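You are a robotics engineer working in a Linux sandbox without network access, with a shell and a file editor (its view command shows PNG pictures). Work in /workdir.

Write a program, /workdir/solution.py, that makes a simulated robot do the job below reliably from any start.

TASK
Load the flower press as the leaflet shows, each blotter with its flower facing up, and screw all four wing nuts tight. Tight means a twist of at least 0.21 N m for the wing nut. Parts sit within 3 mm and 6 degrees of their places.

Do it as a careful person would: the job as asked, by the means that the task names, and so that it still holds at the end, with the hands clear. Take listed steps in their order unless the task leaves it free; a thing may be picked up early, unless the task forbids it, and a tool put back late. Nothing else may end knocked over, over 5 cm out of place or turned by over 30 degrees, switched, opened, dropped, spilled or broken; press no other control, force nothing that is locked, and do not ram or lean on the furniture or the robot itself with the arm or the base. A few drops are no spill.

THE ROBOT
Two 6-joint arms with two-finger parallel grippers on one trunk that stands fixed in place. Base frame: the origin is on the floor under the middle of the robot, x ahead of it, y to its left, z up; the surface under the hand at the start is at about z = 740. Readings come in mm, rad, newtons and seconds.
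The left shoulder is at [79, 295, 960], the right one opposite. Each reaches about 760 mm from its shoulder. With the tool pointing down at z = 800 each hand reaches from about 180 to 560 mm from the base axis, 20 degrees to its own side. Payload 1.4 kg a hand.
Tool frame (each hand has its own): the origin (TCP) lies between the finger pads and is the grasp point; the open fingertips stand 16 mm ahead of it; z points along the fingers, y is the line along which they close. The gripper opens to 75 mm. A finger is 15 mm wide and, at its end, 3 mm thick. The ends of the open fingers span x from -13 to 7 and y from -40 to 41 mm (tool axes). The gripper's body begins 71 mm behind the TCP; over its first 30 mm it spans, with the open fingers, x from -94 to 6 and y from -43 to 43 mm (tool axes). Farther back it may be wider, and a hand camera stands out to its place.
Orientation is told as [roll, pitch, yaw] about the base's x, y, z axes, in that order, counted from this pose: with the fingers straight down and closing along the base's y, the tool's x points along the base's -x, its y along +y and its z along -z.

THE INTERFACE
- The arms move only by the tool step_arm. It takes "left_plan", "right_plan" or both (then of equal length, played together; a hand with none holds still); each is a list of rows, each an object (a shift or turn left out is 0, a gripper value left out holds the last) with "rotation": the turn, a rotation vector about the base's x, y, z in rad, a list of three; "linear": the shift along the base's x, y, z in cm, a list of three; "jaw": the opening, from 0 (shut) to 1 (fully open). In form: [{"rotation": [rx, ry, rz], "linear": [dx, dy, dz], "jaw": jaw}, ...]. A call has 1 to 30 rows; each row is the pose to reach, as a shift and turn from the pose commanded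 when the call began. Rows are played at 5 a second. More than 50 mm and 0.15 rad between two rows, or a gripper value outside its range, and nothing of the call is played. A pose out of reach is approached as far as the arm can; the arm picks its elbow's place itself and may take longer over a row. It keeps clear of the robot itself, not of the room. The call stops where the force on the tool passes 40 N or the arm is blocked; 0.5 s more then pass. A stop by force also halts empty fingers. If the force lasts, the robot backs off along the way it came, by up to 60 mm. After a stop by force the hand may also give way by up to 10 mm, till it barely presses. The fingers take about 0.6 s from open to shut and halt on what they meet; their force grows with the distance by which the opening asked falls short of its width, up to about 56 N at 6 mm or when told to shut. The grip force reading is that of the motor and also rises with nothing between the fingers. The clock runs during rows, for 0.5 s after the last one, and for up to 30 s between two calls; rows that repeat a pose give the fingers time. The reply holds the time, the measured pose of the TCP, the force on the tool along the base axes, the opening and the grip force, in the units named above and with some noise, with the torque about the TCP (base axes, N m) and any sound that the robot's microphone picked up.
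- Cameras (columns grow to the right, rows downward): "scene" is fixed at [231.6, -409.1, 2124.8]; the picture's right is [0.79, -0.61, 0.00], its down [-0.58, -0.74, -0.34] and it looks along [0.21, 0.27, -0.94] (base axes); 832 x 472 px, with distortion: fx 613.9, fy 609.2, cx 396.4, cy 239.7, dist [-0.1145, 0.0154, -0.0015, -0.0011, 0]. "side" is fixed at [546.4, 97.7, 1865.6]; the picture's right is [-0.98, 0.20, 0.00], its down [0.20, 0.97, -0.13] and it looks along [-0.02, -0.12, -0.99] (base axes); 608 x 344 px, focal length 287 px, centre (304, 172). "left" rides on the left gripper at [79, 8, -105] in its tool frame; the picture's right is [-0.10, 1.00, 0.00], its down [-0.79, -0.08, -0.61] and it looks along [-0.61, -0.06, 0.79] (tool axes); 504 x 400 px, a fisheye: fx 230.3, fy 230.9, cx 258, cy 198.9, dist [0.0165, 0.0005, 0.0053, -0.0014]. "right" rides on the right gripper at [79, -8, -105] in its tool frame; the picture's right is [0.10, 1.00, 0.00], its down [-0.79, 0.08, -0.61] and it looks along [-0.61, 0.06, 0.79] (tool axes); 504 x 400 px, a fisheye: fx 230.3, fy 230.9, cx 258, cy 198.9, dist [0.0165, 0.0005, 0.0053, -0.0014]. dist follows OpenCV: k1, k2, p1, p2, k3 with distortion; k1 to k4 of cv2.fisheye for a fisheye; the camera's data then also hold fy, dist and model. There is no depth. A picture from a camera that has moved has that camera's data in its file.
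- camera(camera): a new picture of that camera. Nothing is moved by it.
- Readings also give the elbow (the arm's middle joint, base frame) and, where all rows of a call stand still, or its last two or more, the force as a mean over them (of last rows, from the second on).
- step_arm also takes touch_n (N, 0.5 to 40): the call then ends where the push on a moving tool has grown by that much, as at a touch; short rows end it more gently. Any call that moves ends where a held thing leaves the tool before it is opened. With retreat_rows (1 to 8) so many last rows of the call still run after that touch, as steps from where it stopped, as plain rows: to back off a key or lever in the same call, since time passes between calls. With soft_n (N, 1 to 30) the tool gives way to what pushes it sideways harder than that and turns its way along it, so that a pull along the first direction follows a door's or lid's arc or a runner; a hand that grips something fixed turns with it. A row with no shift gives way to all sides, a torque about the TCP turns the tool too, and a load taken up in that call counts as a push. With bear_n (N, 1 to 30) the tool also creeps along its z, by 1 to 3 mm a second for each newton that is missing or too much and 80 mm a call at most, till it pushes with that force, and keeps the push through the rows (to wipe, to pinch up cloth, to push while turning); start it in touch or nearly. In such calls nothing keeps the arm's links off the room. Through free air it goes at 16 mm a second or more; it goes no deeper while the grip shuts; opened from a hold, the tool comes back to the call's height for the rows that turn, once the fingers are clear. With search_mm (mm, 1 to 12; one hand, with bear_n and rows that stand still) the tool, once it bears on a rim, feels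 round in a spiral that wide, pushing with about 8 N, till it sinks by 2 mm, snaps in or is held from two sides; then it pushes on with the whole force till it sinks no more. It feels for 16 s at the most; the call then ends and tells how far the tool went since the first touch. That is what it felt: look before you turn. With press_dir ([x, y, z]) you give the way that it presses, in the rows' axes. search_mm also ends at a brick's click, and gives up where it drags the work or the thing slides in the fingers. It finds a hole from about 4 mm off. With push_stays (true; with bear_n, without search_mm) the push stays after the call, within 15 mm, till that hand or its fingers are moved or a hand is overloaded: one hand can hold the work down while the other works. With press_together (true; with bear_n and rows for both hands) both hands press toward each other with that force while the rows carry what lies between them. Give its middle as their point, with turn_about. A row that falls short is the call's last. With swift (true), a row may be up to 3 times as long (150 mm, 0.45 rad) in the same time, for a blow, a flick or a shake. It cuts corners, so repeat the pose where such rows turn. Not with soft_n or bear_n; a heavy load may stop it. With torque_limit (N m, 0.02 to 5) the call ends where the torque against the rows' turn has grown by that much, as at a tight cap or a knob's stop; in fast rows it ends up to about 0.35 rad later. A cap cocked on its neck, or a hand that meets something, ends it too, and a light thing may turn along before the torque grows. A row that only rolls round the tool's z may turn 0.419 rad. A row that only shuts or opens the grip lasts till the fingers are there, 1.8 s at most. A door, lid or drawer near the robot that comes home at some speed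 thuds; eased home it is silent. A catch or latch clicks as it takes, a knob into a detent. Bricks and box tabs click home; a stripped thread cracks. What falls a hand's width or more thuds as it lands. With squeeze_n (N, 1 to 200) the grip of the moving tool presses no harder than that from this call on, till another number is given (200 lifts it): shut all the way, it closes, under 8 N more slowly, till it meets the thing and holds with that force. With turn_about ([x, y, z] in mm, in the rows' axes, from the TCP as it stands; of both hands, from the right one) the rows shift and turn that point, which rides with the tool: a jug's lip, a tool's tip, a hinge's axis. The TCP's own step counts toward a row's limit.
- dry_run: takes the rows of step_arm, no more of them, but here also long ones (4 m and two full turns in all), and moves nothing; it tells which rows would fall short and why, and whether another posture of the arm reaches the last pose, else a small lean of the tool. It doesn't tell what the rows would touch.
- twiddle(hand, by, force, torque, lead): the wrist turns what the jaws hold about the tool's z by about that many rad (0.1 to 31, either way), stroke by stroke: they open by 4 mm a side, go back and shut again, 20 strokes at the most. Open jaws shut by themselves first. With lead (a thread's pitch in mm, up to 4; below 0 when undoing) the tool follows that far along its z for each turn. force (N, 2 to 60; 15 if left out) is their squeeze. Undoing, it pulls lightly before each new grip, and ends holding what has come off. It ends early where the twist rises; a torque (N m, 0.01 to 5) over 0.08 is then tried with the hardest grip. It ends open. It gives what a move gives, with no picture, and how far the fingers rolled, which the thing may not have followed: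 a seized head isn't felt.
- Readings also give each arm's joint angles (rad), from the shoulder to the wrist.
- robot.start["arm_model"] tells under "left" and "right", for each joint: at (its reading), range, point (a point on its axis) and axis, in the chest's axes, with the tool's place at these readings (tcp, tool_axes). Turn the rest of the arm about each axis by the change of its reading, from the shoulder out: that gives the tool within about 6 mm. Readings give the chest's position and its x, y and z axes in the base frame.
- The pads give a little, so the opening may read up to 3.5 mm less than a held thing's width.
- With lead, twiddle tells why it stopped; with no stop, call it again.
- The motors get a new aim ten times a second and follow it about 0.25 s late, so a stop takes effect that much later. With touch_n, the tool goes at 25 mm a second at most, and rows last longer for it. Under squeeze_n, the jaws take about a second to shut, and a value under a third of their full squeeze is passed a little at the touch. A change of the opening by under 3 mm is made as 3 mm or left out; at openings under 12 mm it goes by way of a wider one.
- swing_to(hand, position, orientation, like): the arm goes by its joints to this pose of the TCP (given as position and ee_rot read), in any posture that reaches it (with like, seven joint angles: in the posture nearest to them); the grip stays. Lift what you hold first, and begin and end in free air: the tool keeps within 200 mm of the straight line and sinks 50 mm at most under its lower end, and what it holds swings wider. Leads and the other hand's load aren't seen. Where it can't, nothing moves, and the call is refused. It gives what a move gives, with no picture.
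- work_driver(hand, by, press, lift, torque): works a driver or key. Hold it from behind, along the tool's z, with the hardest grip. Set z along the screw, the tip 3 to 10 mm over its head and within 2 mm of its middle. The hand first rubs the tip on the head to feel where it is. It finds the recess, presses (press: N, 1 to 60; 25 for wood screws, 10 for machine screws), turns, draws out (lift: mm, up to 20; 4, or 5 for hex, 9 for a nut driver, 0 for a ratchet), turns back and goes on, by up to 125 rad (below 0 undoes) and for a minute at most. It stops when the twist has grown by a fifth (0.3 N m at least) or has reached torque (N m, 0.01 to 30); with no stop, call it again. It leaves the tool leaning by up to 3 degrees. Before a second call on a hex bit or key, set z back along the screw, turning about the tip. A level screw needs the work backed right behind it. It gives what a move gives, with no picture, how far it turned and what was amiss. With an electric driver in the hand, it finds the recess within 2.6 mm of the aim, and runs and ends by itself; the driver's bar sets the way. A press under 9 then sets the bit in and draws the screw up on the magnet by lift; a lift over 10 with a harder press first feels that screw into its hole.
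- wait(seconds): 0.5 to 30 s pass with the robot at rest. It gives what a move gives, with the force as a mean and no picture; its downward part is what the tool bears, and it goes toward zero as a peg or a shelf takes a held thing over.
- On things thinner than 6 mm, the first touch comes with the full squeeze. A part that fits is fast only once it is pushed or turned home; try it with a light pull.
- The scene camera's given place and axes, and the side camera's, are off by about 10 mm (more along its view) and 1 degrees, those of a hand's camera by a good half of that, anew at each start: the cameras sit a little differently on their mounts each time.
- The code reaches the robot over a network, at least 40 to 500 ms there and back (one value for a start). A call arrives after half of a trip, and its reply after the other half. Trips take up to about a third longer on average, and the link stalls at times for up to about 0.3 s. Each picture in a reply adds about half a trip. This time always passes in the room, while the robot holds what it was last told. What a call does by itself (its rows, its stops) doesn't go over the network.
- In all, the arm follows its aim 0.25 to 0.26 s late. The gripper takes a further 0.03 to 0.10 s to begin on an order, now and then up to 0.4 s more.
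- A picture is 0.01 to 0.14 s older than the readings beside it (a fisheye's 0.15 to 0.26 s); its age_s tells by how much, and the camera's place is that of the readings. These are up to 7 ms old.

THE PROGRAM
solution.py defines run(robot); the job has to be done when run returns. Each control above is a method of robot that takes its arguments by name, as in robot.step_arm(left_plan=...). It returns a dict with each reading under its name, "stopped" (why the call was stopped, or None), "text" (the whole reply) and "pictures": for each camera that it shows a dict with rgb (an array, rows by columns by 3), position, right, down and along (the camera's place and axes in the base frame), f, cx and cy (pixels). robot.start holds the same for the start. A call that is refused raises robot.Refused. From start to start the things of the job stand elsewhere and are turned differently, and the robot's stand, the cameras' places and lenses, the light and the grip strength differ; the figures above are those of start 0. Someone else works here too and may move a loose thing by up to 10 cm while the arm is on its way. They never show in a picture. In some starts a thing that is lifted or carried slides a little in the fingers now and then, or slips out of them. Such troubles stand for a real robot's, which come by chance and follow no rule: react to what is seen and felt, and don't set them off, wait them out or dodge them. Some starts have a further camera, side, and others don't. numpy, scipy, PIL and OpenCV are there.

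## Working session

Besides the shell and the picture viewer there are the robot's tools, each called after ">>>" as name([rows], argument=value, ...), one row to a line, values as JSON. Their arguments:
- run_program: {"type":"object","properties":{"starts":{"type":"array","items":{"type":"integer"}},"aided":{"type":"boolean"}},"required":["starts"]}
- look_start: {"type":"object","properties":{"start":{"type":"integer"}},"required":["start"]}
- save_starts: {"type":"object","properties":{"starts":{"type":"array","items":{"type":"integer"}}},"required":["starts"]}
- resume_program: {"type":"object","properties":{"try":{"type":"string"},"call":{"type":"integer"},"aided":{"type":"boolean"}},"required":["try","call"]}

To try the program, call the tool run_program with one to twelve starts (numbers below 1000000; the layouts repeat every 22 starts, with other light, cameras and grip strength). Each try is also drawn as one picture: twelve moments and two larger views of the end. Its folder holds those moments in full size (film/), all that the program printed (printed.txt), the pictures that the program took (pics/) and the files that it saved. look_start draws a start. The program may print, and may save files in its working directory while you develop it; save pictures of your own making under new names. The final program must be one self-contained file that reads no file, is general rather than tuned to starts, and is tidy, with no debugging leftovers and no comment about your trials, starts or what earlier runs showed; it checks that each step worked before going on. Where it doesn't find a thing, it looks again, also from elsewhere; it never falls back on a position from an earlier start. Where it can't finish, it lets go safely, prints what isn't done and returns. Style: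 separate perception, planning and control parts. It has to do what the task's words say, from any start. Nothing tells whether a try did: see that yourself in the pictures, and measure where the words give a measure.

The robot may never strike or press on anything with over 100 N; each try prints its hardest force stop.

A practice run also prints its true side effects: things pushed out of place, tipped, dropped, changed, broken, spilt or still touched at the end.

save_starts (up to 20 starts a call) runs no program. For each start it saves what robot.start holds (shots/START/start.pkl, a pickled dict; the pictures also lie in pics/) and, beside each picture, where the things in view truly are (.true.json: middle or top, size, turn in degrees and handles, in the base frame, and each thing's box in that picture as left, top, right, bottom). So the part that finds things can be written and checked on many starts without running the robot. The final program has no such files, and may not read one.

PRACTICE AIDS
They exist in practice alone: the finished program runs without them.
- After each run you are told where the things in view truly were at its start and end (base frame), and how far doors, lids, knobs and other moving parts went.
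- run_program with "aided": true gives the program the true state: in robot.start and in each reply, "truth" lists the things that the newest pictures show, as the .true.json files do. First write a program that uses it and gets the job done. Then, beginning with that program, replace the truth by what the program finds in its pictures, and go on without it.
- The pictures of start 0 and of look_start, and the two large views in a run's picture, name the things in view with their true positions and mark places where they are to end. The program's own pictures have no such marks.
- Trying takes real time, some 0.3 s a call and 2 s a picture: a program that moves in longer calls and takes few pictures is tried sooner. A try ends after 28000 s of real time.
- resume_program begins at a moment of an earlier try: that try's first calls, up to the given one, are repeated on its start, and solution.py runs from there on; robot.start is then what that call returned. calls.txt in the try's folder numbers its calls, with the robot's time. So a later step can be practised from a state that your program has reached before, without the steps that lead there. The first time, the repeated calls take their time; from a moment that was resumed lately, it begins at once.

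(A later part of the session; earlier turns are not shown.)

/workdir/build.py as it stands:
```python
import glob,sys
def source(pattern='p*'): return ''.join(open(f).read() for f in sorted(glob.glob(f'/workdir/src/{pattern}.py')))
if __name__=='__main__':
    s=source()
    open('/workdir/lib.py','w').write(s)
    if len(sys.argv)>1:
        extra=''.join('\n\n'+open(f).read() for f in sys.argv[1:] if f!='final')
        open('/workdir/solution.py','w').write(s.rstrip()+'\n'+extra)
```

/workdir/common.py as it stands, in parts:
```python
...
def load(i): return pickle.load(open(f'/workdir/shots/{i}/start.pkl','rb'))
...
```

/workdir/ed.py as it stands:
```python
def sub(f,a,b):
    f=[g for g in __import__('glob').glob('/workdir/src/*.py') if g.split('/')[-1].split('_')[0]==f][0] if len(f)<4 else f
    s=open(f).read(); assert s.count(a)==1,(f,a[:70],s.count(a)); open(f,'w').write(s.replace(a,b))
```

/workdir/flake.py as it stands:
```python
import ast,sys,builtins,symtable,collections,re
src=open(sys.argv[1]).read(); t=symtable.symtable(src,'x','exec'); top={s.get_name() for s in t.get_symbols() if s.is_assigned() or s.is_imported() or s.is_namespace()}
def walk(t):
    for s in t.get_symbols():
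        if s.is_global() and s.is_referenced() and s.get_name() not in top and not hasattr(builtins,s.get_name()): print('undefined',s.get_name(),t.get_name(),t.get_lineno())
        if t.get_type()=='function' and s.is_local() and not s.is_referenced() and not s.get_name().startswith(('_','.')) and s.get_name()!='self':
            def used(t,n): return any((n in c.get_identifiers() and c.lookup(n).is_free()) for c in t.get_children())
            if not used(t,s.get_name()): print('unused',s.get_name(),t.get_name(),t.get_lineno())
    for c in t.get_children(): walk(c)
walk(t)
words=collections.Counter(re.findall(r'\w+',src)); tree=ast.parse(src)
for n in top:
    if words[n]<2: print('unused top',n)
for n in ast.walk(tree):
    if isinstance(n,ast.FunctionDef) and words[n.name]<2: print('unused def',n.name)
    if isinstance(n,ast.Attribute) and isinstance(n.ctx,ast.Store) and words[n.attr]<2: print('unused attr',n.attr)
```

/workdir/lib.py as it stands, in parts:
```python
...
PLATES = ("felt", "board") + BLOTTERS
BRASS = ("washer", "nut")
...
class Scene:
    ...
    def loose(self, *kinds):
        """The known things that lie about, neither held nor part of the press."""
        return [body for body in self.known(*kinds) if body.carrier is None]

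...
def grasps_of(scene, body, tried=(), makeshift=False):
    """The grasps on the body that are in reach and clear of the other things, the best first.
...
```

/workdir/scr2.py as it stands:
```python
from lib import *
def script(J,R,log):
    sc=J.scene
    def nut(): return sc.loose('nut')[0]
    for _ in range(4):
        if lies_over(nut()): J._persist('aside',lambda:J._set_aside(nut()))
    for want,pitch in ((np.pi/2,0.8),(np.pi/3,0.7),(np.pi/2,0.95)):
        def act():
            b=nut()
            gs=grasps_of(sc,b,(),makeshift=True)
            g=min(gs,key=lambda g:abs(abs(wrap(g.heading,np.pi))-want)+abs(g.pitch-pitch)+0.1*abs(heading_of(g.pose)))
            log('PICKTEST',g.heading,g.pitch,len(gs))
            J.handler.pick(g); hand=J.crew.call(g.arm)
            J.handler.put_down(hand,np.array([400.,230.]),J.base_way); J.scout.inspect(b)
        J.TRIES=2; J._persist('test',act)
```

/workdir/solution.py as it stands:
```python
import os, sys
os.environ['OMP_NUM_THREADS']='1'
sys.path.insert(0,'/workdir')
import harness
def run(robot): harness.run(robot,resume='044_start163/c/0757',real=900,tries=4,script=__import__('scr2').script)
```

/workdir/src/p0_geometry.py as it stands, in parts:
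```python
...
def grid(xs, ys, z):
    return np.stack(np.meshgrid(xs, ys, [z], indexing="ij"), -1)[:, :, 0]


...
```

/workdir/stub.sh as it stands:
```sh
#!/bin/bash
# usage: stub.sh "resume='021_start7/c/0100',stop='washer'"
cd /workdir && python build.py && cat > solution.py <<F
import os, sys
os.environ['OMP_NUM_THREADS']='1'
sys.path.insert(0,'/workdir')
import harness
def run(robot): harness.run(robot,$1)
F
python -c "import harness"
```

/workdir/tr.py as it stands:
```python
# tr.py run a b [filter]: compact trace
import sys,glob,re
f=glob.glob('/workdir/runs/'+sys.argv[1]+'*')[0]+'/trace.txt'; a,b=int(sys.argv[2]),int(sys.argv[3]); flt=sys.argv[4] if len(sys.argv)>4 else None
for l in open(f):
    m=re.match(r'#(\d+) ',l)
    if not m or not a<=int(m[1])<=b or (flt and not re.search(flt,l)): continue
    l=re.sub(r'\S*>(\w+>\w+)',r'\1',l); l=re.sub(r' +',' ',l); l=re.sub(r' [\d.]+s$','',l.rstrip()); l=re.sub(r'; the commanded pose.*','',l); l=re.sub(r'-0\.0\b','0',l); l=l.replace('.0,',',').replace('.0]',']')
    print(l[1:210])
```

View /workdir/runs/047_start163/film.png

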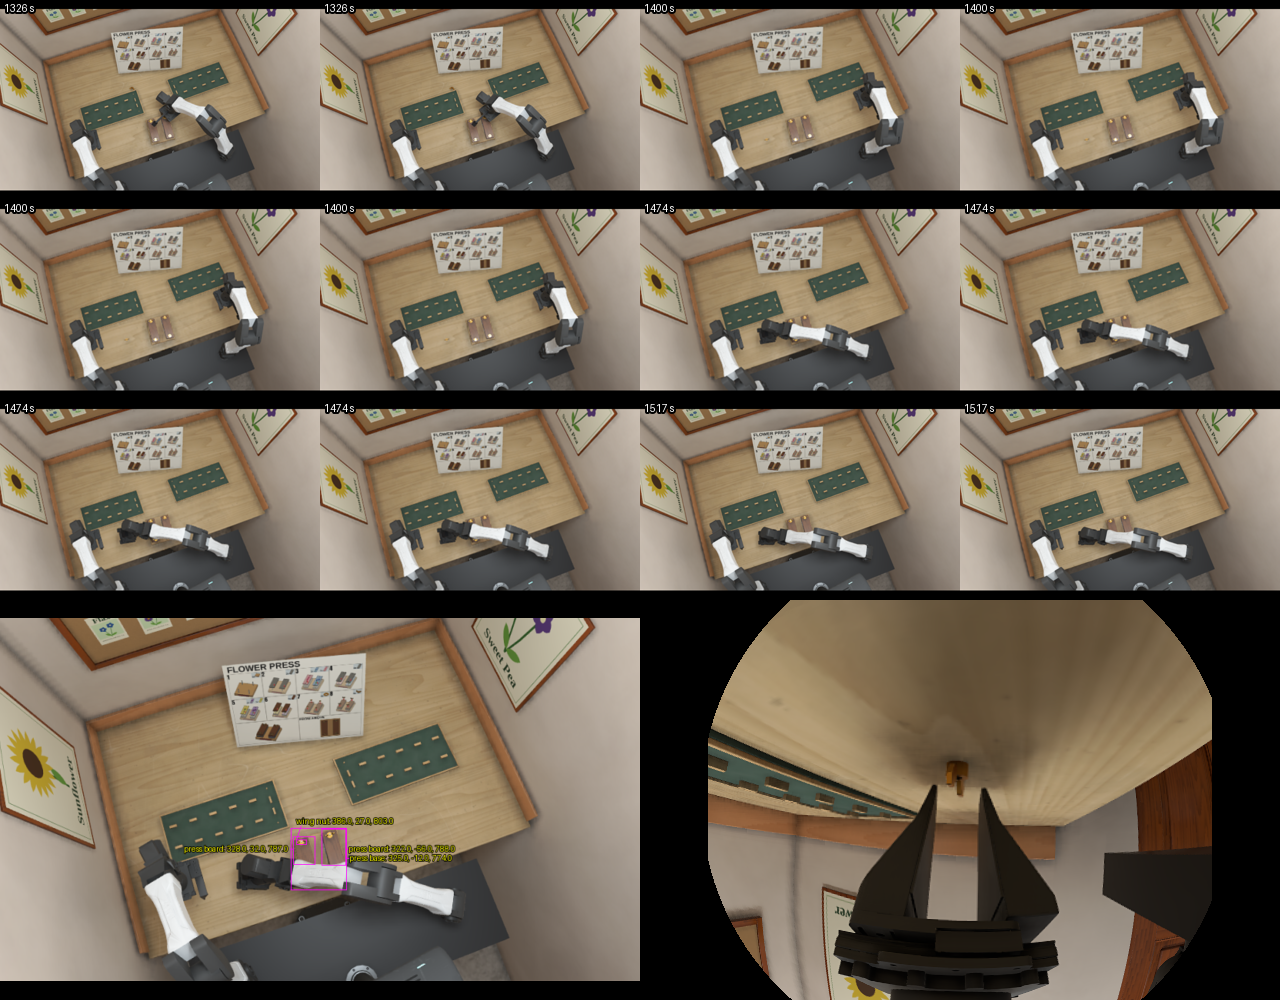

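```bash
cd /workdir && PYTHONPATH=. python - <<'E'
import ed
ed.sub('p4','''    bulk = [grid(np.linspace(-98, 6, 6), np.linspace(-43, 43, 5), -58), grid([50, 75], [-30, 0, 30], -105)]
''','''    bulk = [grid(np.linspace(-98, 6, 6), np.linspace(-43, 43, 5), -58), grid(-98, [-43, 0, 43], [-90, -120])]
    bulk += [grid(x, [-30, 0, 30], z) for x, z in ((50, -105), (75, -105), (86, -122), (97, -139))]
''')
E
grep -n "def grid" -A4 src/p0_geometry.py
sed -i 's/gs=grasps_of(sc,b,(),makeshift=True)/import time; t=time.process_time(); gs=[g for g in grasps_of(sc,b,(),makeshift=True) if g.arm.side>0]; log("PICKTIME",time.process_time()-t)/' scr2.py
./stub.sh "resume='044_start163/c/0757',real=600,tries=4,script=__import__('scr2').script"
```

```text
109:def grid(xs, ys, z):
110-    return np.stack(np.meshgrid(xs, ys, [z], indexing="ij"), -1)[:, :, 0]
111-
112-
113-def box(x, y, z):
```

>>> resume_program(try="044_start163", call=757, aided=true)

```text
start 163: the program ran to its end; ended at 1545 s after 103 calls; force stops 0; side effects: none; picture: runs/048_start163/film.png
truly, at the start (base frame, mm): press base middle [537.0, -66.0, 774.0], turned -88.0 degrees; felt pad middle [538.0, 393.0, 756.0], turned -90.0 degrees; pink flower blotter middle [546.0, -380.0, 755.0], turned -88.0 degrees; felt pad middle [538.0, 327.0, 756.0], turned -90.0 degrees; yellow flower blotter middle [544.0, -314.0, 755.0], turned -88.0 degrees; press board middle [538.0, 129.0, 759.0], turned -90.0 degrees; felt pad middle [538.0, 261.0, 756.0], turned -90.0 degrees; blue flower blotter middle [550.0, -512.0, 755.0], turned -88.0 degrees; felt pad middle [538.0, 195.0, 756.0], turned -90.0 degrees; purple flower blotter middle [548.0, -446.0, 755.0], turned -88.0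 degrees; press board middle [543.0, -248.0, 759.0], turned -88.0 degrees; brass washer middle [518.0, 74.0, 754.0], turned -90.0 degrees; brass washer middle [558.0, 74.0, 754.0], turned -90.0 degrees; brass washer middle [521.0, -194.0, 754.0], turned -88.0 degrees; brass washer middle [561.0, -193.0, 754.0], turned -88.0 degrees; wing nut middle [478.0, 74.0, 753.0], turned -90.0 degrees
truly, at the end (base frame, mm): press base middle [325.0, -13.0, 774.0], turned -94.0 degrees; felt pad middle [322.0, -57.0, 775.0], turned -95.0 degrees; pink flower blotter middle [328.0, 31.0, 770.0], turned -95.0 degrees; felt pad middle [328.0, 32.0, 775.0], turned -95.0 degrees; yellow flower blotter middle [329.0, 32.0, 780.0], turned -94.0 degrees; press board middle [327.0, 31.0, 788.0], turned -94.0 degrees; felt pad middle [322.0, -56.0, 765.0], turned -95.0 degrees; blue flower blotter middle [322.0, -56.0, 770.0], turned -95.0 degrees; felt pad middle [329.0, 31.0, 765.0], turned -95.0 degrees; purple flower blotter middle [322.0, -57.0, 780.0], turned -95.0 degrees; press board middle [322.0, -57.0, 788.0], turned -95.0 degrees; brass washer middle [385.0, 27.0, 795.0], turned -93.0 degrees; brass washer middle [270.0, 36.0, 795.0], turned 176.0 degrees; brass washer middle [379.0, -61.0, 795.0], turned -94.0 degrees; brass washer middle [264.0, -52.0, 795.0], turned -32.0 degrees; wing nut middle [386.0, 27.0, 803.0], turned -93.0 degrees
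Not done: put the near right nut on.
calls 860 clock 1544 real 254
```

```bash
cd /workdir; python tr.py 048_start163 740 1030 'STEP|PICK|PUT|PUSH|SETBACK|INSPECT|CRASH' | head -40
```

```text
764 INSPECT nut [644.6,75.9,746.5] lean89 roll0 sup0.84
764 PICK nut [645,76,747] lean89 L pitch0.72 along0 lift3.5 firm0.79 slack13 width29.1 ahead0 head-0.02 gr
778 PUT nut [335.8,210.1,750.1] lean36 roll32 pitch-0.61 yaw-0.00 tilt-0.00 low739.9 tips743.4
786 INSPECT nut [338.8,204.4,748] lean2 roll1 sup0.73
786 PICKTIME 1.4395494729999996
786 PICKTEST 4.71238898038469 0.8044444444444446 344
786 PICK nut [339,204,748] lean2 L pitch0.80 along0 lift6.1 firm1.00 slack13 width12.5 ahead0 head-1.62 gr
801 PUT nut [397.1,224.1,748] lean1 roll-0 pitch0.81 yaw-0.00 tilt-0.01 low740.0 tips739.8
809 INSPECT nut [397,224,748.1] lean1 roll-1 sup0.70
809 PICKTIME 1.590382966
809 PICKTEST 4.4505895925855405 0.7166666666666669 390
809 PICK nut [397,224,748] lean1 L pitch0.72 along0 lift6.1 firm0.97 slack13 width12.5 ahead0 head-0.26 gr
824 PUT nut [397.2,254.8,748.9] lean2 roll0 pitch0.72 yaw0.00 tilt-0.00 low740.8 tips740.3
832 INSPECT nut [398.7,254.6,748.1] lean1 roll-0 sup0.73
832 PICKTIME 1.4073710450000014
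832 PICKTEST 4.71238898038469 0.98 382
832 PICK nut [399,255,748] lean1 L pitch0.98 along0 lift5.8 firm1.00 slack13 width12.5 ahead-1 head0.32 gr
847 PUT nut [364.7,240.8,750.6] lean1 roll-1 pitch0.99 yaw-0.00 tilt-0.00 low742.4 tips742.8
855 INSPECT nut [364.2,240.9,748.1] lean0 roll-0 sup0.72
```

```bash
cd /workdir && PYTHONPATH=. python - <<'E'
import ed
ed.sub('p4','''    bulk = [grid(np.linspace(-98, 6, 6), np.linspace(-43, 43, 5), -58), grid(-98, [-43, 0, 43], [-90, -120])]
''','''    bulk = [grid(np.linspace(-98, 6, 6), np.linspace(-43, 43, 5), z) for z in (-58, -90, -120)]
''')
E
head -c 1200 runs/044_start163/calls.txt; ls runs/044_start163; ls runs/044_start163/pics | head -8; ls runs/044_start163/pics | wc -l; cat runs/044_start163/pics/$(ls runs/044_start163/pics | grep -v true | grep json | sed -n 10p); df -h /workdir | tail -1; du -sh runs/044_start163
```

```text
1 4.0 s step_arm
2 5.2 s step_arm
3 5.2 s camera
4 6.4 s step_arm
5 6.5 s camera
6 7.7 s step_arm
7 7.7 s camera
8 8.9 s step_arm
9 8.9 s camera
10 11.7 s step_arm
11 11.7 s camera
12 18.3 s step_arm
13 19.4 s step_arm
14 19.5 s camera
15 20.6 s step_arm
16 20.7 s camera
17 21.9 s step_arm
18 21.9 s camera
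19 23.1 s step_arm
20 23.1 s camera
21 25.9 s step_arm
22 25.9 s camera
23 32.9 s step_arm
24 33.0 s camera
25 39.1 s step_arm
26 42.7 s step_arm
27 42.8 s camera
28 48.4 s step_arm
29 53.0 s step_arm
30 53.1 s camera
31 56.5 s step_arm
32 56.5 s camera
33 62.8 s step_arm
34 68.0 s step_arm
35 68.0 s camera
36 72.0 s step_arm
37 72.0 s camera
38 75.7 s step_arm
39 75.8 s camera
40 78.2 s step_arm
41 78.2 s camera
42 80.8 s step_arm
43 86.6 s step_arm
44 89.4 s step_arm
45 89.4 s camera
46 92.2 s step_arm
47 92.3 s camera
48 95.3 s step_arm
49 95.4 s camera
50 97.2 s step_arm
51 97.2 s camera
52 99.2 s step_arm
53 101.0 s step_arm
54 102.4 s step_arm
55 104.7 s step_arm
56 104.8 s camera
57 111.1 s step_arm
58 115.3 s step_arm
59 115.3 s camera
60 117.4 s step_arm
61 117.4 s camera
62 119.9 s step_arm
63 121.8 s step_arm
64 121.9 s camera
65 124.2 s step_arm
66 126.9 s step_arm
67c
calls.txt
film
film.png
pics
printed.txt
s
solution.py
trace.txt
truth.jsonl
000_left.json
000_left.png
000_right.json
000_right.png
000_scene.json
000_scene.png
000_side.json
000_side.png
620
{"position": [357.7, -259.4, 983.1], "right": [-0.0981, 0.995, -0.0208], "down": [0.6103, 0.0767, 0.7885], "along": [0.7861, 0.0647, -0.6147], "f": 230.3, "cx": 258.0, "cy": 198.9, "fy": 230.9, "dist": [0.0165, 0.0005, 0.0053, -0.0014], "model": "fisheye", "age_s": 0.19}/dev/vda        252G   12G   71G  14% /
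168M	runs/044_start163
```

```bash
cd /workdir && cat src/p5_control.py src/p3b_finder.py
```

```text
# ======================================================================================
# Control: one hand's moves, grips and looks
# ======================================================================================

class Setback(Exception):
    """A step didn't work as planned."""


class ShortOfReach(Setback):
    """The arm has stopped short of a pose."""


class Hand:
    """Drives one arm by the poses its tool is truly to have, and feeds the scene with its readings and pictures."""

    ROWS_PER_CALL = 30
    LAG_LIMITS = -spread(8, 7, 0.04, 0.04), spread(8, 16, 0.04, 0.04)

    def __init__(self, robot, finder, name):
        self.robot, self.finder, self.scene, self.name = robot, finder, finder.scene, name
        self.arm = self.scene.arms[name]
        self.take_in(robot.start)
        self.commanded, self.lag, self.descents, self.view = self.reading, np.zeros(6), 0, None
        picture = robot.start["pictures"][name]
        camera = make_pose(picture["position"], np.array([picture["right"], picture["down"], picture["along"]]).T)
        self.arm.mount = squared_up(inverse(self.reading) @ camera)

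    @property
    def pose(self):
        return self.arm.pose

    @property
    def held(self):
        return next((body for body in self.scene.known() if body.carrier is self.arm), None)

    def take_in(self, reply):
        rotation = Rotation.from_euler("xyz", reply[self.name + "_ee_rot"]).as_matrix() @ TOOL_DOWN
        self.reading = make_pose(reply[self.name + "_position"], rotation)
        self.clock, self.twist_torque = reply["clock"], reply[self.name + "_torque"][2]
        self.arm.opening = reply[self.name + "_width"]
        self.scene.arm_moved(self.arm, self.arm.inverse(self.reading)[0])

    def play(self, commands, opening=None, **options):
        """Plays poses, given as the readings they are to bring; False if a torque limit ended them."""
        for first in range(0, len(commands), self.ROWS_PER_CALL):
            part = [self.arm.drawn_in(command) for command in commands[first:first + self.ROWS_PER_CALL]]
            twists = [twist_between(self.commanded, command) for command in part]
            rows = [{"linear": (twist[:3] / 10).tolist(), "rotation": twist[3:].tolist()} for twist in twists]
            if opening is not None:
                rows[0]["jaw"] = float(np.clip(opening / FULL_OPENING, 0, 1))
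            reply = self.robot.step_arm(**{self.name + "_plan": rows}, **options)
            self.take_in(reply)
            self.commanded = part[-1]
            if reply["stopped"]:
                self._find_command()
                if "torque_limit" in options:
                    return False
                raise Setback(f"the {self.name} hand {reply['stopped'].split(';')[0]}")
            if any(key.startswith(self.name + " hand out of reach") for key in reply):
                self._find_command()
                raise ShortOfReach(f"the {self.name} hand doesn't reach where it is to go")
        return True

    def _find_command(self):
        """After a stop the robot has a command of its own choosing, which shows where the arm comes to rest."""
        self.take_in(self.robot.step_arm(**{self.name + "_plan": [{"linear": [0, 0, 0]}] * 3}))
        self.commanded = self.reading

    def reading_for(self, pose):
        return self.arm.forward(self.arm.angles_for(pose)[0])[0]

    def glide(self, ends, speeds, turn_rate=0.13, hold=3, **options):
        """Goes straight from command to command, at so many mm and rad a row, and lets the arm come to rest."""
        commands = [self.commanded]
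        for end, speed in zip(ends, np.broadcast_to(speeds, len(ends))):
            start = commands[-1]
            twist = twist_between(start, end)
            rows = int(np.ceil(max(np.linalg.norm(twist[:3]) / speed, np.linalg.norm(twist[3:]) / turn_rate, 1)))
            commands += [nudged(start, twist * (row + 1) / rows) for row in range(rows)]
        return self.play(commands[1:] + commands[-1:] * hold, **options)

    def move(self, *poses, speed=35.0, **options):
        return self.glide([self.reading_for(pose) for pose in poses], speed, **options)

    def travel(self, goal, **options):
        self.descents = 0
        for _ in range(4):
            with contextlib.suppress(ShortOfReach):
                self.move(*route(self.arm, goal), **options)
                if np.all(np.abs(twist_between(self.reading, self.commanded)) < spread(10, 12, 0.05, 0.05)):
                    return
                self._find_command()
        raise Setback(f"the {self.name} hand doesn't arrive where it is to go")

    def rise(self):
        """Goes up to the height for travel."""
        if self.pose[2, 3] < TRAVEL_Z - 15:
            self.move(aloft(self.arm, self.pose), speed=12.0)

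    def shift(self, height, speed=12.0, **options):
        """Moves the command straight up or down."""
        self.glide([raised(self.commanded, height)], speed, **options)

    def descend(self, goal, speed=4.0, may_touch=False):
        """Comes down onto the pose from above, aiming off by the lag that the last descents left.

        The joints' friction makes the arm end the same way whenever it comes the same way.
        """
        command = nudged(self.reading_for(goal), self.lag)
        run_up = [raised(command, 12)] * 3 if self.pose[2, 3] < goal[2, 3] + 6 else []
        self.glide(run_up + [command], [15.0] * len(run_up) + [speed])
        change = twist_between(self.reading, self.commanded) - self.lag
        change[2] *= not may_touch
        self.descents += 1
        self.lag = np.clip(self.lag + max(1 / self.descents, 0.6) * change, *self.LAG_LIMITS)

    def miss(self, goal, touch=False):
        """How far the tool is from the pose along each axis; the height counts less if a touch decides it."""
        return np.abs(self.pose[:3, 3] - goal[:3, 3]) * [1, 1, 0.4 if touch else 1]

    def settle(self, goal, tolerance, speed=4.0, touch=False):
        """Descends onto the pose, or presses lightly on what is there, until it is met; the distance that is left."""
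        for _ in range(4):
            self.descend(raised(goal, -3.0 * touch), speed, touch)
            if np.all(self.miss(goal, touch) < tolerance):
                break
        return self.miss(goal, touch).max()

    def stir(self, radius):
        """Leads the command round a widening level spiral and back, so that a pressed hole can find its stud."""
        shares = np.arange(1, 21) / 20
        circle = np.stack([np.cos(5 * np.pi * shares), np.sin(5 * np.pi * shares), 0 * shares], 1)
        self.play([shifted(self.commanded, radius * (0.4 + 0.6 * share) * way) for share, way in zip(shares, circle)]
                  + [self.commanded] * 2)

    def set_opening(self, opening, squeeze=200.0):
        self.play([self.commanded] * 2, opening, squeeze_n=squeeze)

    def picture(self):
        return self.robot.camera(camera=self.name)["pictures"][self.name]

    def look(self, seek=()):
        if self.held:
            self.scene.loosen(self.held, spread(0.1, 0.15, 0.003, 0.003))
        if self.held and self.held.kind == "felt":
            self.held.squash = np.clip((self.arm.opening + 0.4) / PLATE_WIDTH, 0.7, 1)
        self.view = self.scene.view_from(self.arm, self.picture())
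        self.finder.observe(self.view, self.arm, seek)

    def calibrate_camera(self):
        """Fits the camera's mount to pictures of the fingers; how well they bear it out."""
        shots = []
        for opening in (34.0, 46.0, 60.0, FULL_OPENING):
            self.set_opening(opening)
            shots.append((self.picture(), self.arm.opening))
        self.arm.mount, support = fit_mount(shots, self.arm.mount)
        return support


class Crew:
    """The two hands, of which one works while the other waits at its own side."""

    def __init__(self, robot, finder):
        self.hands = [Hand(robot, finder, name) for name in finder.scene.arms]

    @property
    def clock(self):
        return max(hand.clock for hand in self.hands)

    def call(self, arm):
        for hand in self.hands:
            if hand.arm is not arm and (hand.pose[1, 3] * hand.arm.side < 290 or hand.pose[2, 3] < TRAVEL_Z - 15):
                self.park(hand)
        return next(hand for hand in self.hands if hand.arm is arm)

    @staticmethod
    def park(hand):
        hand.travel(tool_pose([310, 380 * hand.arm.side, 930]))


# ======================================================================================
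# Perception: finding the things whose place isn't known
# ======================================================================================

BrassGuess = collections.namedtuple("BrassGuess", "share kind pose deviations")


class Finder:
    """Brings views into the scene: follows the known things, drops those that are gone and finds missing ones.

    Each of its searches gives candidates for one kind of thing, as a pose and its deviations, the best first.
    """

    CELL = 2.5
    LEAST_SEEN, LEAST_SUPPORT = 10.0, 0.28

    def __init__(self, scene):
        self.scene = scene
        self.linked, self.found_by, self.inspected = False, {}, {}

    @staticmethod
    def _good_support(body):
        return {"tray": 0.5, "base": 0.42, "nut": 0.45, "felt": 0.55}.get(body.kind, 0.65)

    def borne_out(self, body):
        """Whether the last view showed the body where it is thought to be.

        Brass in the fingers' shade shows little, and a washer on its edge too little for one view to tell.
        """
        shaded = body.kind in BRASS and isinstance(body.carrier, Arm)
        shown = body.support * min(body.seen / self.LEAST_SEEN, 1) > self.LEAST_SUPPORT - 0.1 * shaded
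        return body.found and (shown or on_edge(body.kind, body.pose))

    def observe(self, view, arm, seek=()):
        """Takes in a view, and seeks the missing things of these kinds in it."""
        scene = self.scene
        for body in scene.loose():
            scene.loosen(body, spread(0.3, 0, 0, 0.003) if body is scene.base else spread(0.1, 0, 0, 0.0005))
        bodies = [body for body in scene.known() if self.linked or self.found_by[body] is arm]
        self._follow(view, arm, bodies)
        for body in bodies:
            in_sight = body.seen > self.LEAST_SEEN and np.linalg.norm(body.position - view.eye) < 300
            if in_sight and body.carrier in (None, arm):
                if body.support < self._good_support(body):
                    self._reconsider(view, arm, body)
                body.misses = body.misses + 1 if body.support < 0.22 else 0
                if body.misses >= 2 and body.carrier is None:
                    scene.lose(body)
        for kind in dict.fromkeys(INVENTORY):
            if kind in seek and scene.missing(kind):
                self._discover(view, arm, kind)

    def _follow(self, view, arm, bodies):
        """Fits the known things to the view; if they fit badly as a whole, the arm may be further off than thought."""
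        scene, memento = self.scene, self.scene.memento()
        support = scene.absorb(view, arm, bodies)
        if support < 0.5:
            scene.go_back(memento)
            scene.unsettle(arm, 2.8)
            better = max(support + 0.1, 0.35)
            if scene.absorb(view, arm, bodies, better) < better:
                scene.go_back(memento)
                scene.absorb(view, arm, bodies)

    def link(self, view, arm):
        """Ties the two arms' estimates together, by an observed view of the base that the other arm has found."""
        scene, memento = self.scene, self.scene.memento()
        for pose, deviations in self._search_base(view, arm):
            scene.impose_sighting(scene.base, arm, pose, deviations)
            self.linked = self._fit(view, arm, scene.base, self._good_support(scene.base))
        if not self.linked:
            scene.go_back(memento)

    def _fit(self, view, arm, body, least_support):
        support = self.scene.absorb(view, arm, self.scene.riding_on(body), least_support)
        return support >= least_support and self.borne_out(body)

    def _reconsider(self, view, arm, body):
        """Tries other poses for a body that fits badly, and keeps one if it fits much better."""
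        scene, memento, seen, support = self.scene, self.scene.memento(), body.seen, body.support
        options, fits = [(body.pose, body.freedom)], [(support + 0.12, support, seen, memento)]
        if body.carrier is None and body.kind not in BRASS:
            body.found = False
            options += [option for option in self._search(view, arm, body.kind)
                        if np.linalg.norm(option[0][:3, 3] - body.position) < (130 if support < 0.22 else 40)][:1]
            body.found = True
        elif body.carrier and body.kind == "nut":
            pinch = apply(body.pose, UP * WING_TIP_Z)
            options += [(swung(body.pose, pinch, arm.pose[:3, 1] * angle), body.freedom / 2)
                        for angle in (-0.8, -0.4, 0.4, 0.8)]
        for pose, deviations in options:
            if body.carrier:
                scene.reset(body, pose, deviations, arm)
            else:
                scene.sight(body, arm, pose, deviations)
            if self._fit(view, arm, body, self._good_support(body) - 0.1):
                merit = body.support * (min(body.seen / seen, 1) if body.carrier else 1)
                fits.append((merit, body.support, body.seen, scene.memento()))
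            scene.go_back(memento)
        _, body.support, body.seen, best = max(fits, key=lambda fit: fit[0])
        scene.go_back(best)
        view.pose = arm.pose @ arm.mount

    def _discover(self, view, arm, kind):
        new = list(zip(self.scene.missing(kind), self._search(view, arm, kind)))
        for body, (pose, deviations) in new:
            self.scene.sight(body, arm, pose, deviations)
            self.found_by[body] = arm
        for body, _ in new:
            body.found = self._fit(view, arm, body, self._good_support(body) - 0.15)

    def _search(self, view, arm, kind):
        if kind == "tray":
            return self._search_tray(view, arm)
        if not self.scene.known("tray"):
            return []
        if kind == "base":
            return self._search_base(view, arm)
        return self._search_brass(view, arm, kind) if kind in BRASS else self._search_plates(view, arm, kind)

    def _in_bounds(self, position):
        """Whether a loose thing can be there: on the table, and short of the leaflet with its pictures of them."""
        trays = self.scene.known("tray")
        if len(trays) < 2:
            return all(np.abs(apply(inverse(trays[0].pose), position)[:2]) < [TRAY_X, TRAY_Y])
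        xs, ys, _ = np.array([tray.position for tray in trays]).T
        return (xs.max() - TABLE_BEFORE_TRAY < position[0] < xs.max() + TRAY_X + 60
                and ys.min() - TRAY_Y - 110 < position[1] < ys.max() + TRAY_Y + 110)

    def _unexplained(self, view, arm, kinds):
        """An image that is 1 where the picture shows neither the hand nor a known thing of these kinds."""
        image = view.past_hand(arm).copy()
        for body in itertools.filterfalse(self.scene.is_covered, self.scene.known(*kinds)):
            for part in body.parts:
                outline = view.project(apply(body.pose, part))
                if np.ptp(outline, axis=0).max() < view.size[0]:
                    fill_outline(image, outline, 0)
        return cv2.erode(image, np.ones((5, 5)))

    def _placements(self, view, marks, yaws, least):
        """Poses on the table, best first, at which weighted marks cover high values of their images.

        Each mark is an image, points at one height in the thing's frame, and their weights.
        """
        xs, ys = view.eye[0] + np.arange(-120, 400, self.CELL), view.eye[1] + np.arange(-380, 380, self.CELL)
        scores = np.zeros((len(yaws), len(xs), len(ys)), np.float32)
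        for image, points, weights in marks:
            flat = view.sample(view.project(grid(xs, ys, TABLE_Z + points[0, 2])), image.astype(np.float32))
            half = int(np.linalg.norm(points[:, :2], axis=1).max() / self.CELL) + 1
            for score, yaw in zip(scores, yaws):
                kernel = np.zeros((2 * half + 1,) * 2, np.float32)
                cells = np.round((points @ turn(UP * yaw).T)[:, :2] / self.CELL).astype(int) + half
                np.add.at(kernel, tuple(cells.T), weights)
                score += cv2.filter2D(flat, -1, kernel, borderType=cv2.BORDER_CONSTANT)
        best = scores.max(0)
        while best.max() > least:
            i, j = np.unravel_index(best.argmax(), best.shape)
            yield level_pose(xs[i], ys[j], TABLE_Z, yaws[scores[:, i, j].argmax()])
            best[max(i - 24, 0):i + 25, max(j - 16, 0):j + 17] = 0

    @staticmethod
    def _border_mark(image, edges, inward=4.0, outward=5.0):
        """A mark that rewards the image just inside the edges and penalises it just outside."""
        points = np.vstack([edges.points - inward * edges.outward, edges.points + outward * edges.outward])
        return image, points, np.repeat([1.0, -1.0], len(edges.points)) / len(edges.points)

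    def _search_tray(self, view, arm):
        """Seeks a tray by its lining; the end with the small parts faces the robot's middle."""
        image = view.mask_of("lining") * self._unexplained(view, arm, ["tray"])
        mark = self._border_mark(image, Edges.rectangle(TRAY_X, TRAY_Y, TRAY_HEIGHT, "lining"), 6.0, 8.0)
        return [(pose @ level_pose(0, 0, 0, np.pi * (pose[1, 3] < 0)), spread(15, 0, 0, 0.06))
                for pose in itertools.islice(self._placements(view, [mark], np.arange(-0.3, 0.31, 0.025), 0.33), 1)]

    def _search_plates(self, view, arm, kind):
        """Seeks plates at the height of the trays, and once the press is in use at its heights too."""
        image = (view.mask_of(kind) - 0.5) * self._unexplained(view, arm, [kind])
        if (image > 0).sum() < 400:
            return []
        for level in (TRAY_REST, 30.0, 50.0, STUD_TOP)[:4 if self.scene.base.found else 1]:
            edges = Edges.rectangle(PLATE_LENGTH / 2, PLATE_WIDTH / 2, level + THICKNESS[kind], kind)
            marks = [self._border_mark(image, edges), self._border_mark(image * 0.5, edges, 11.0, 9.0)]
            found = []
            for pose in self._placements(view, marks, np.arange(-1.56, 1.57, 0.06), 0.85):
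                if self._in_bounds(pose[:3, 3]):
                    pose, deviations = self._plate_at_rest(view, kind, raised(pose, level + underside(kind)))
                    if abs(pose[2, 3] - TABLE_Z - level - underside(kind)) < 16:
                        found.append((pose, deviations))
            if found:
                return found
        return []

    def _plate_seats(self, relief):
        """The faces on which plates lie squarely, in the trays and on the press."""
        for tray, y in itertools.product(self.scene.known("tray"), PLATE_SEATS_Y):
            yield tray.pose @ level_pose(0, y, TRAY_REST, 0)
        for base, y in itertools.product(self.scene.known("base"), (STUD_Y, -STUD_Y)):
            yield base.pose @ level_pose(0, y, relief.height(apply(base.pose, [0, y, 0])) - TABLE_Z, 0)

    def _plate_at_rest(self, view, kind, pose):
        """A plate's pose, moved along the line of sight onto what bears it, and its deviations."""
        relief = self.scene.relief()
        for seat in self._plate_seats(relief):
            seated = view.on_level(pose[:3, 3], seat[2, 3] + underside(kind))
            x, y, _ = apply(inverse(seat), seated)
            if abs(x) < 12 and abs(y) < 9 and abs(wrap(yaw_of(pose) - yaw_of(seat), np.pi)) < 0.15:
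                return make_pose(seated, pose[:3, :3]), spread(3, 0.1, 0.001, 0.05)
        under = grid(*(np.arange(4, size - 3, 2) - size / 2 for size in (PLATE_LENGTH, PLATE_WIDTH)), 0)
        heights = relief.height(apply(pose, under))
        position = view.on_level(pose[:3, 3], (heights.max() + np.percentile(heights, 90)) / 2 + underside(kind))
        deviations = spread(4, 0.2, 0.002, 0.05) if np.ptp(heights) < 1 else np.array([4, 4, 4, 0.2, 0.12, 0.05])
        return make_pose(position, pose[:3, :3]), deviations

    def _search_base(self, view, arm):
        """Seeks the base by its outline, and by its studs or the top plates on it."""
        base, free = self.scene.base, self._unexplained(view, arm, ["tray"])
        logs = cv2.GaussianBlur(np.log(view.rgb + 12), (0, 0), 1.0)
        edginess = np.clip(np.linalg.norm(np.dstack(np.gradient(logs, axis=(0, 1))), axis=2) / 0.05, 0, 1)
        marks = [self._border_mark(edginess * free, base.edges[0], 0.0, -9.0)]
        plates, tops = [body for body in self.scene.riding_on(base) if body.kind in PLATES], self.scene.top_plates()
        reddish = (logs - np.log(view.table_colour + 12)) @ [1, -2, 1] > 0.09
        for top in tops:
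            edges = Edges(apply(top.local, top.edges[0].points), top.edges[0].outward @ top.local[:3, :3].T, top.kind)
            mask = reddish & ~view.mask_of("felt") if top.kind == "board" else view.mask_of(top.kind)
            marks.append(self._border_mark(mask * view.past_hand(arm) / len(tops), edges))
        blueness = cv2.morphologyEx(logs[..., 2] - logs[..., 0], cv2.MORPH_TOPHAT, np.ones((17, 17)))
        steel = cv2.dilate(np.clip((blueness - 0.08) / 0.12, 0, 1), np.ones((3, 3)))
        for z in () if plates else np.linspace(BASE_HEIGHT + 6, STUD_TOP - 4, 4):
            studs = np.array([stud_tip(*stud) for stud in STUDS]) + UP * (z - STUD_TOP)
            on_and_beside = np.vstack([studs, studs + [0, 12, 0], studs - [0, 12, 0]])
            marks.append((steel * free, on_and_beside, np.repeat([2, -1, -1], 4) / 32))
        yaws = yaw_of(base.pose) + np.arange(-0.6, 0.61, 0.03)
        placements = self._placements(view, marks, yaws, 0.75 - 0.02 * len(plates))
        return [(pose, spread(4, 0, 0, 0.04)) for pose in placements if self._in_bounds(pose[:3, 3])][:1]

    def _search_brass(self, view, arm, kind):
        evidence = self.brass_evidence(view, arm)
        blobs = cv2.morphologyEx((evidence > 0.3).astype(np.uint8), cv2.MORPH_CLOSE, np.ones((3, 3)))
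        _, _, statistics, centres = cv2.connectedComponentsWithStats(blobs)
        relief, found = self.scene.relief(), []
        for area, centre in zip(statistics[1:, cv2.CC_STAT_AREA], centres[1:]):
            line = view.eye + view.rays(centre) * np.arange(40.0, 330.0)[:, None]
            for spot in line[line[:, 2] < relief.height(line) + 6][:1]:
                if 50 < area * (np.linalg.norm(spot - view.eye) / view.focal[0]) ** 2 < 1200 and self._in_bounds(spot):
                    found.append(self.identify([(view, evidence)], spot))
        found = sorted((one for one in found if one.kind == kind and one.share > 0.3), key=lambda one: -one.share)
        return [(one.pose, one.deviations) for index, one in enumerate(found)
                if all(np.linalg.norm(one.pose[:3, 3] - better.pose[:3, 3]) > 12 for better in found[:index])]

    def brass_evidence(self, view, arm):
        """An image that is 1 on brass, 0 on the hand, known brass and the yellow flower, and below 0 elsewhere."""
        view.blockers = self.scene.blockers()
        free = self._unexplained(view, arm, BRASS + ("yellow",))
        return ((1.6 * view.likeness(view.rgb, "brass") - 0.6) * free).astype(np.float32)

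    def identify(self, sightings, spot, thorough=False):
        """The best guess at what brass thing lies near the spot and how, from views with their evidence."""
        cell = 0.8
        across = np.arange(-40, 41) * cell
        ground = float(np.percentile(self.scene.relief().height(spot + grid(across[33:48], across[33:48], 0)), 30))
        plane = grid(spot[0] + across, spot[1] + across, ground + 6)
        patches = []
        for view, evidence in sightings:
            patch = view.sample(view.project(plane), evidence)
            in_sight = view.unhidden(plane.reshape(-1, 3)).reshape(patch.shape)
            patches.append(np.where(in_sight | (patch > 0), patch, 0.3 * patch))

        def overlap(kind, pose, slack):
            """The brass that the thing's outline explains at its best shift, that per area, and the shifted pose.

            Of a washer on its edge only the upper half shows; what it leans on hides or shades the rest.
            """
            sums, area, parts = 0, 0, [apply(pose, part) for part in BRASS_PARTS[kind]]
            if on_edge(kind, pose):
                parts = [part[part[:, 2] > pose[2, 3]] for part in parts]
            for (view, _), patch in zip(sightings, patches):
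                stencil = np.zeros(patch.shape, np.float32)
                for part in parts:
                    fill_outline(stencil, (view.on_level(part, ground + 6) - plane[0, 0])[:, 1::-1] / cell, 1.0)
                matches = cv2.matchTemplate(np.pad(patch, slack), stencil, cv2.TM_CCORR)
                sums, area = sums + 0.3 * matches + 0.7 * cv2.dilate(matches, np.ones((5, 5))), area + stencil.sum()
            shift = (np.array(np.unravel_index(sums.argmax(), sums.shape)) - slack) * cell
            return sums.max(), sums.max() / max(area, 1), shifted(pose, np.r_[shift, 0])

        results = []
        for kind, pose, likelihood in self._brass_rests(spot, ground, thorough):
            on_peg = likelihood > 1
            explained, share, pose = overlap(kind, pose, 5 if on_peg else 14)
            deviations = spread(1.5, 0.1, 0.002, 0.15) if on_peg else spread(2, 1.0, 0.15, 0.15)
            deviations[5] *= kind == "nut" or likelihood < 1
            results.append((explained * likelihood, BrassGuess(share, kind, pose, deviations)))
        return max(results, key=lambda result: result[0])[1]

    def adopt(self, sightings, arm, spot, body):
        """Enters the missing body as what these views, the last of them the arm's present one, show at the spot."""
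        spot = self.identify(sightings, spot).pose[:3, 3]
        share, kind, pose, deviations = self.identify(sightings, spot, thorough=True)
        if share < (0.0 if on_edge(kind, pose) else 0.25) or kind != body.kind:
            return False
        self.scene.sight(body, arm, pose, deviations * 0.6)
        self.scene.absorb(sightings[-1][0], arm, [body], self.LEAST_SUPPORT)
        self.inspected[body] = body.position
        return True

    def is_settled(self, body):
        """Whether a loose brass thing sits on a peg, or has been inspected where it lies."""
        places = (self._pegs(body.kind) if lean_of(body.pose) < 0.05 else []) + [self.inspected.get(body, np.zeros(3))]
        return np.linalg.norm(places - body.position, axis=1).min() < 4

    def find_wings(self, view, arm, nut):
        """Finds anew how a nut on its stud is turned; False if it isn't to be seen there."""
        scene, pose, fits = self.scene, nut.pose, []
        for yaw in np.arange(8) * np.pi / 8:
            memento = scene.memento()
            scene.reset(nut, pose @ level_pose(0, 0, 0, yaw), spread(0.15, 1.5, 0.003, 0.15), scene.base)
            scene.absorb(view, arm, [nut], 0.0)
            fits.append((nut.support, nut.seen, scene.memento()))
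            scene.go_back(memento)
        nut.support, nut.seen, best = max(fits, key=lambda fit: fit[0])
        if self.borne_out(nut):
            scene.go_back(best)
        view.pose = arm.pose @ arm.mount
        return self.borne_out(nut)

    @staticmethod
    def shows_flower(view, blotter):
        """Whether the blotter's upper face is patterned rather than of one hue."""
        face = apply(blotter.pose, grid(np.arange(-46, 47, 2.0), np.arange(-16, 17, 2.0), 2.5).reshape(-1, 3))
        pixels = view.project(face[view.unhidden(face)])
        if len(pixels) < 50:
            return False
        logs = np.log(np.maximum(view.sample(pixels[None], cv2.GaussianBlur(view.rgb, (0, 0), 1.0))[0], 0) + 12)
        hues = logs - logs.mean(1, keepdims=True)
        return np.percentile(np.linalg.norm(hues - np.median(hues, 0), axis=1), 93) > 0.1

    def _pegs(self, kind):
        """Where washers or nuts lie when they are on their pegs in the trays."""
        return [apply(tray.pose, [x, SMALL_PARTS_Y, TRAY_REST + (kind == "washer")])
                for tray in self.scene.known("tray") for x in PEGS_X[kind]]

    def _brass_rests(self, spot, ground, propped_too):
        """The ways in which brass things can rest near the spot: kind, pose and likelihood, over 1 on a peg."""
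        tilts = [("nut", lean, 0.0, 1.0) for lean in NUT_REST_LEANS] + [("washer", 0.0, 0.0, 1.0)]
        if propped_too:
            tilts += [("nut", lean, roll, 0.93)
                      for lean in (0.5, 1.0, 1.3, 1.57, 1.85, 2.13, 2.6) for roll in (-0.7, -0.35, 0, 0.35, 0.7)]
            tilts += [("washer", lean, 0.0, 0.93) for lean in (0.3, 0.6, 0.9, 1.2, 1.5)]
        for (kind, lean, roll, likelihood), yaw in itertools.product(tilts, ALL_ROUND):
            rotation = turn(UP * yaw) @ turn([0, lean, 0]) @ turn(UP * roll)
            height = ground - (np.vstack(BRASS_PARTS[kind]) @ rotation[2]).min()
            yield kind, make_pose([*spot[:2], height], rotation), likelihood
        for kind in BRASS:
            for peg in self._pegs(kind):
                if np.linalg.norm(peg - spot) < 15:
                    yield from ((kind, level_pose(*peg, yaw), 1.1) for yaw in ALL_ROUND[:12 if kind == "nut" else 1])
```

```bash
cd /workdir && python build.py final && python flake.py solution.py | head; OMP_NUM_THREADS=1 python - <<'E'
import pickle,time
import lib
from lib import *
n,J=pickle.load(open('runs/044_start163/c/0757.pkl','rb'))
sc=J.scene
t=time.time(); g=grasps_of(sc,sc.loose('nut')[0]); print(len(g),time.time()-t)
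import glob
n,J=pickle.load(open(sorted(glob.glob('runs/044_start163/c/0*.pkl'))[1],'rb'))
sc=J.scene
for b in sc.loose(*PLATES,*BRASS):
    t=time.time(); g=grasps_of(sc,b); print(b.kind,len(g),'%.1f'%(time.time()-t),end='; ')
import solution
E
head -30 solution.py; awk 'length>120' solution.py; cp -r src old/src_049
```

```text
unused radius cylinder 223
unused line search 506
unused start __init__ 800
unused kinds known 818
unused kinds missing 823
unused carrier riding_on 832
unused left_out relief 844
unused pinch _reconsider 1076
unused score _placements 1138
unused kind _pegs 1333
11 0.6364834308624268
felt 168 0.8; felt 168 0.8; pink 128 0.7; blue 92 0.7; felt 164 0.8; yellow 138 0.7; purple 114 0.7; board 140 0.8; board 138 0.8; washer 96 0.7; nut 34 0.2; washer 204 0.9; nut 10 0.5; washer 116 0.7; nut 10 0.1; washer 218 0.9; nut 26 0.2; """Load the flower press as its leaflet shows and screw the four wing nuts tight.

Lengths are in mm and angles in rad, in the robot's base frame unless said otherwise.
A pose is a 4 x 4 matrix; a twist is a shift followed by a rotation vector.
"""
import collections
import contextlib
import functools
import itertools

import cv2
import numpy as np
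from scipy import ndimage
from scipy.spatial.transform import Rotation

# ======================================================================================
# Geometry
# ======================================================================================

UP = np.array([0.0, 0.0, 1.0])
TOOL_DOWN = np.diag([-1.0, 1.0, -1.0])
PLANAR = [0, 1, 5]
ALL_ROUND = np.arange(24) * np.pi / 12


def unit(vectors):
    vectors = np.asarray(vectors, float)
    return vectors / np.maximum(np.linalg.norm(vectors, axis=-1, keepdims=True), 1e-12)
```

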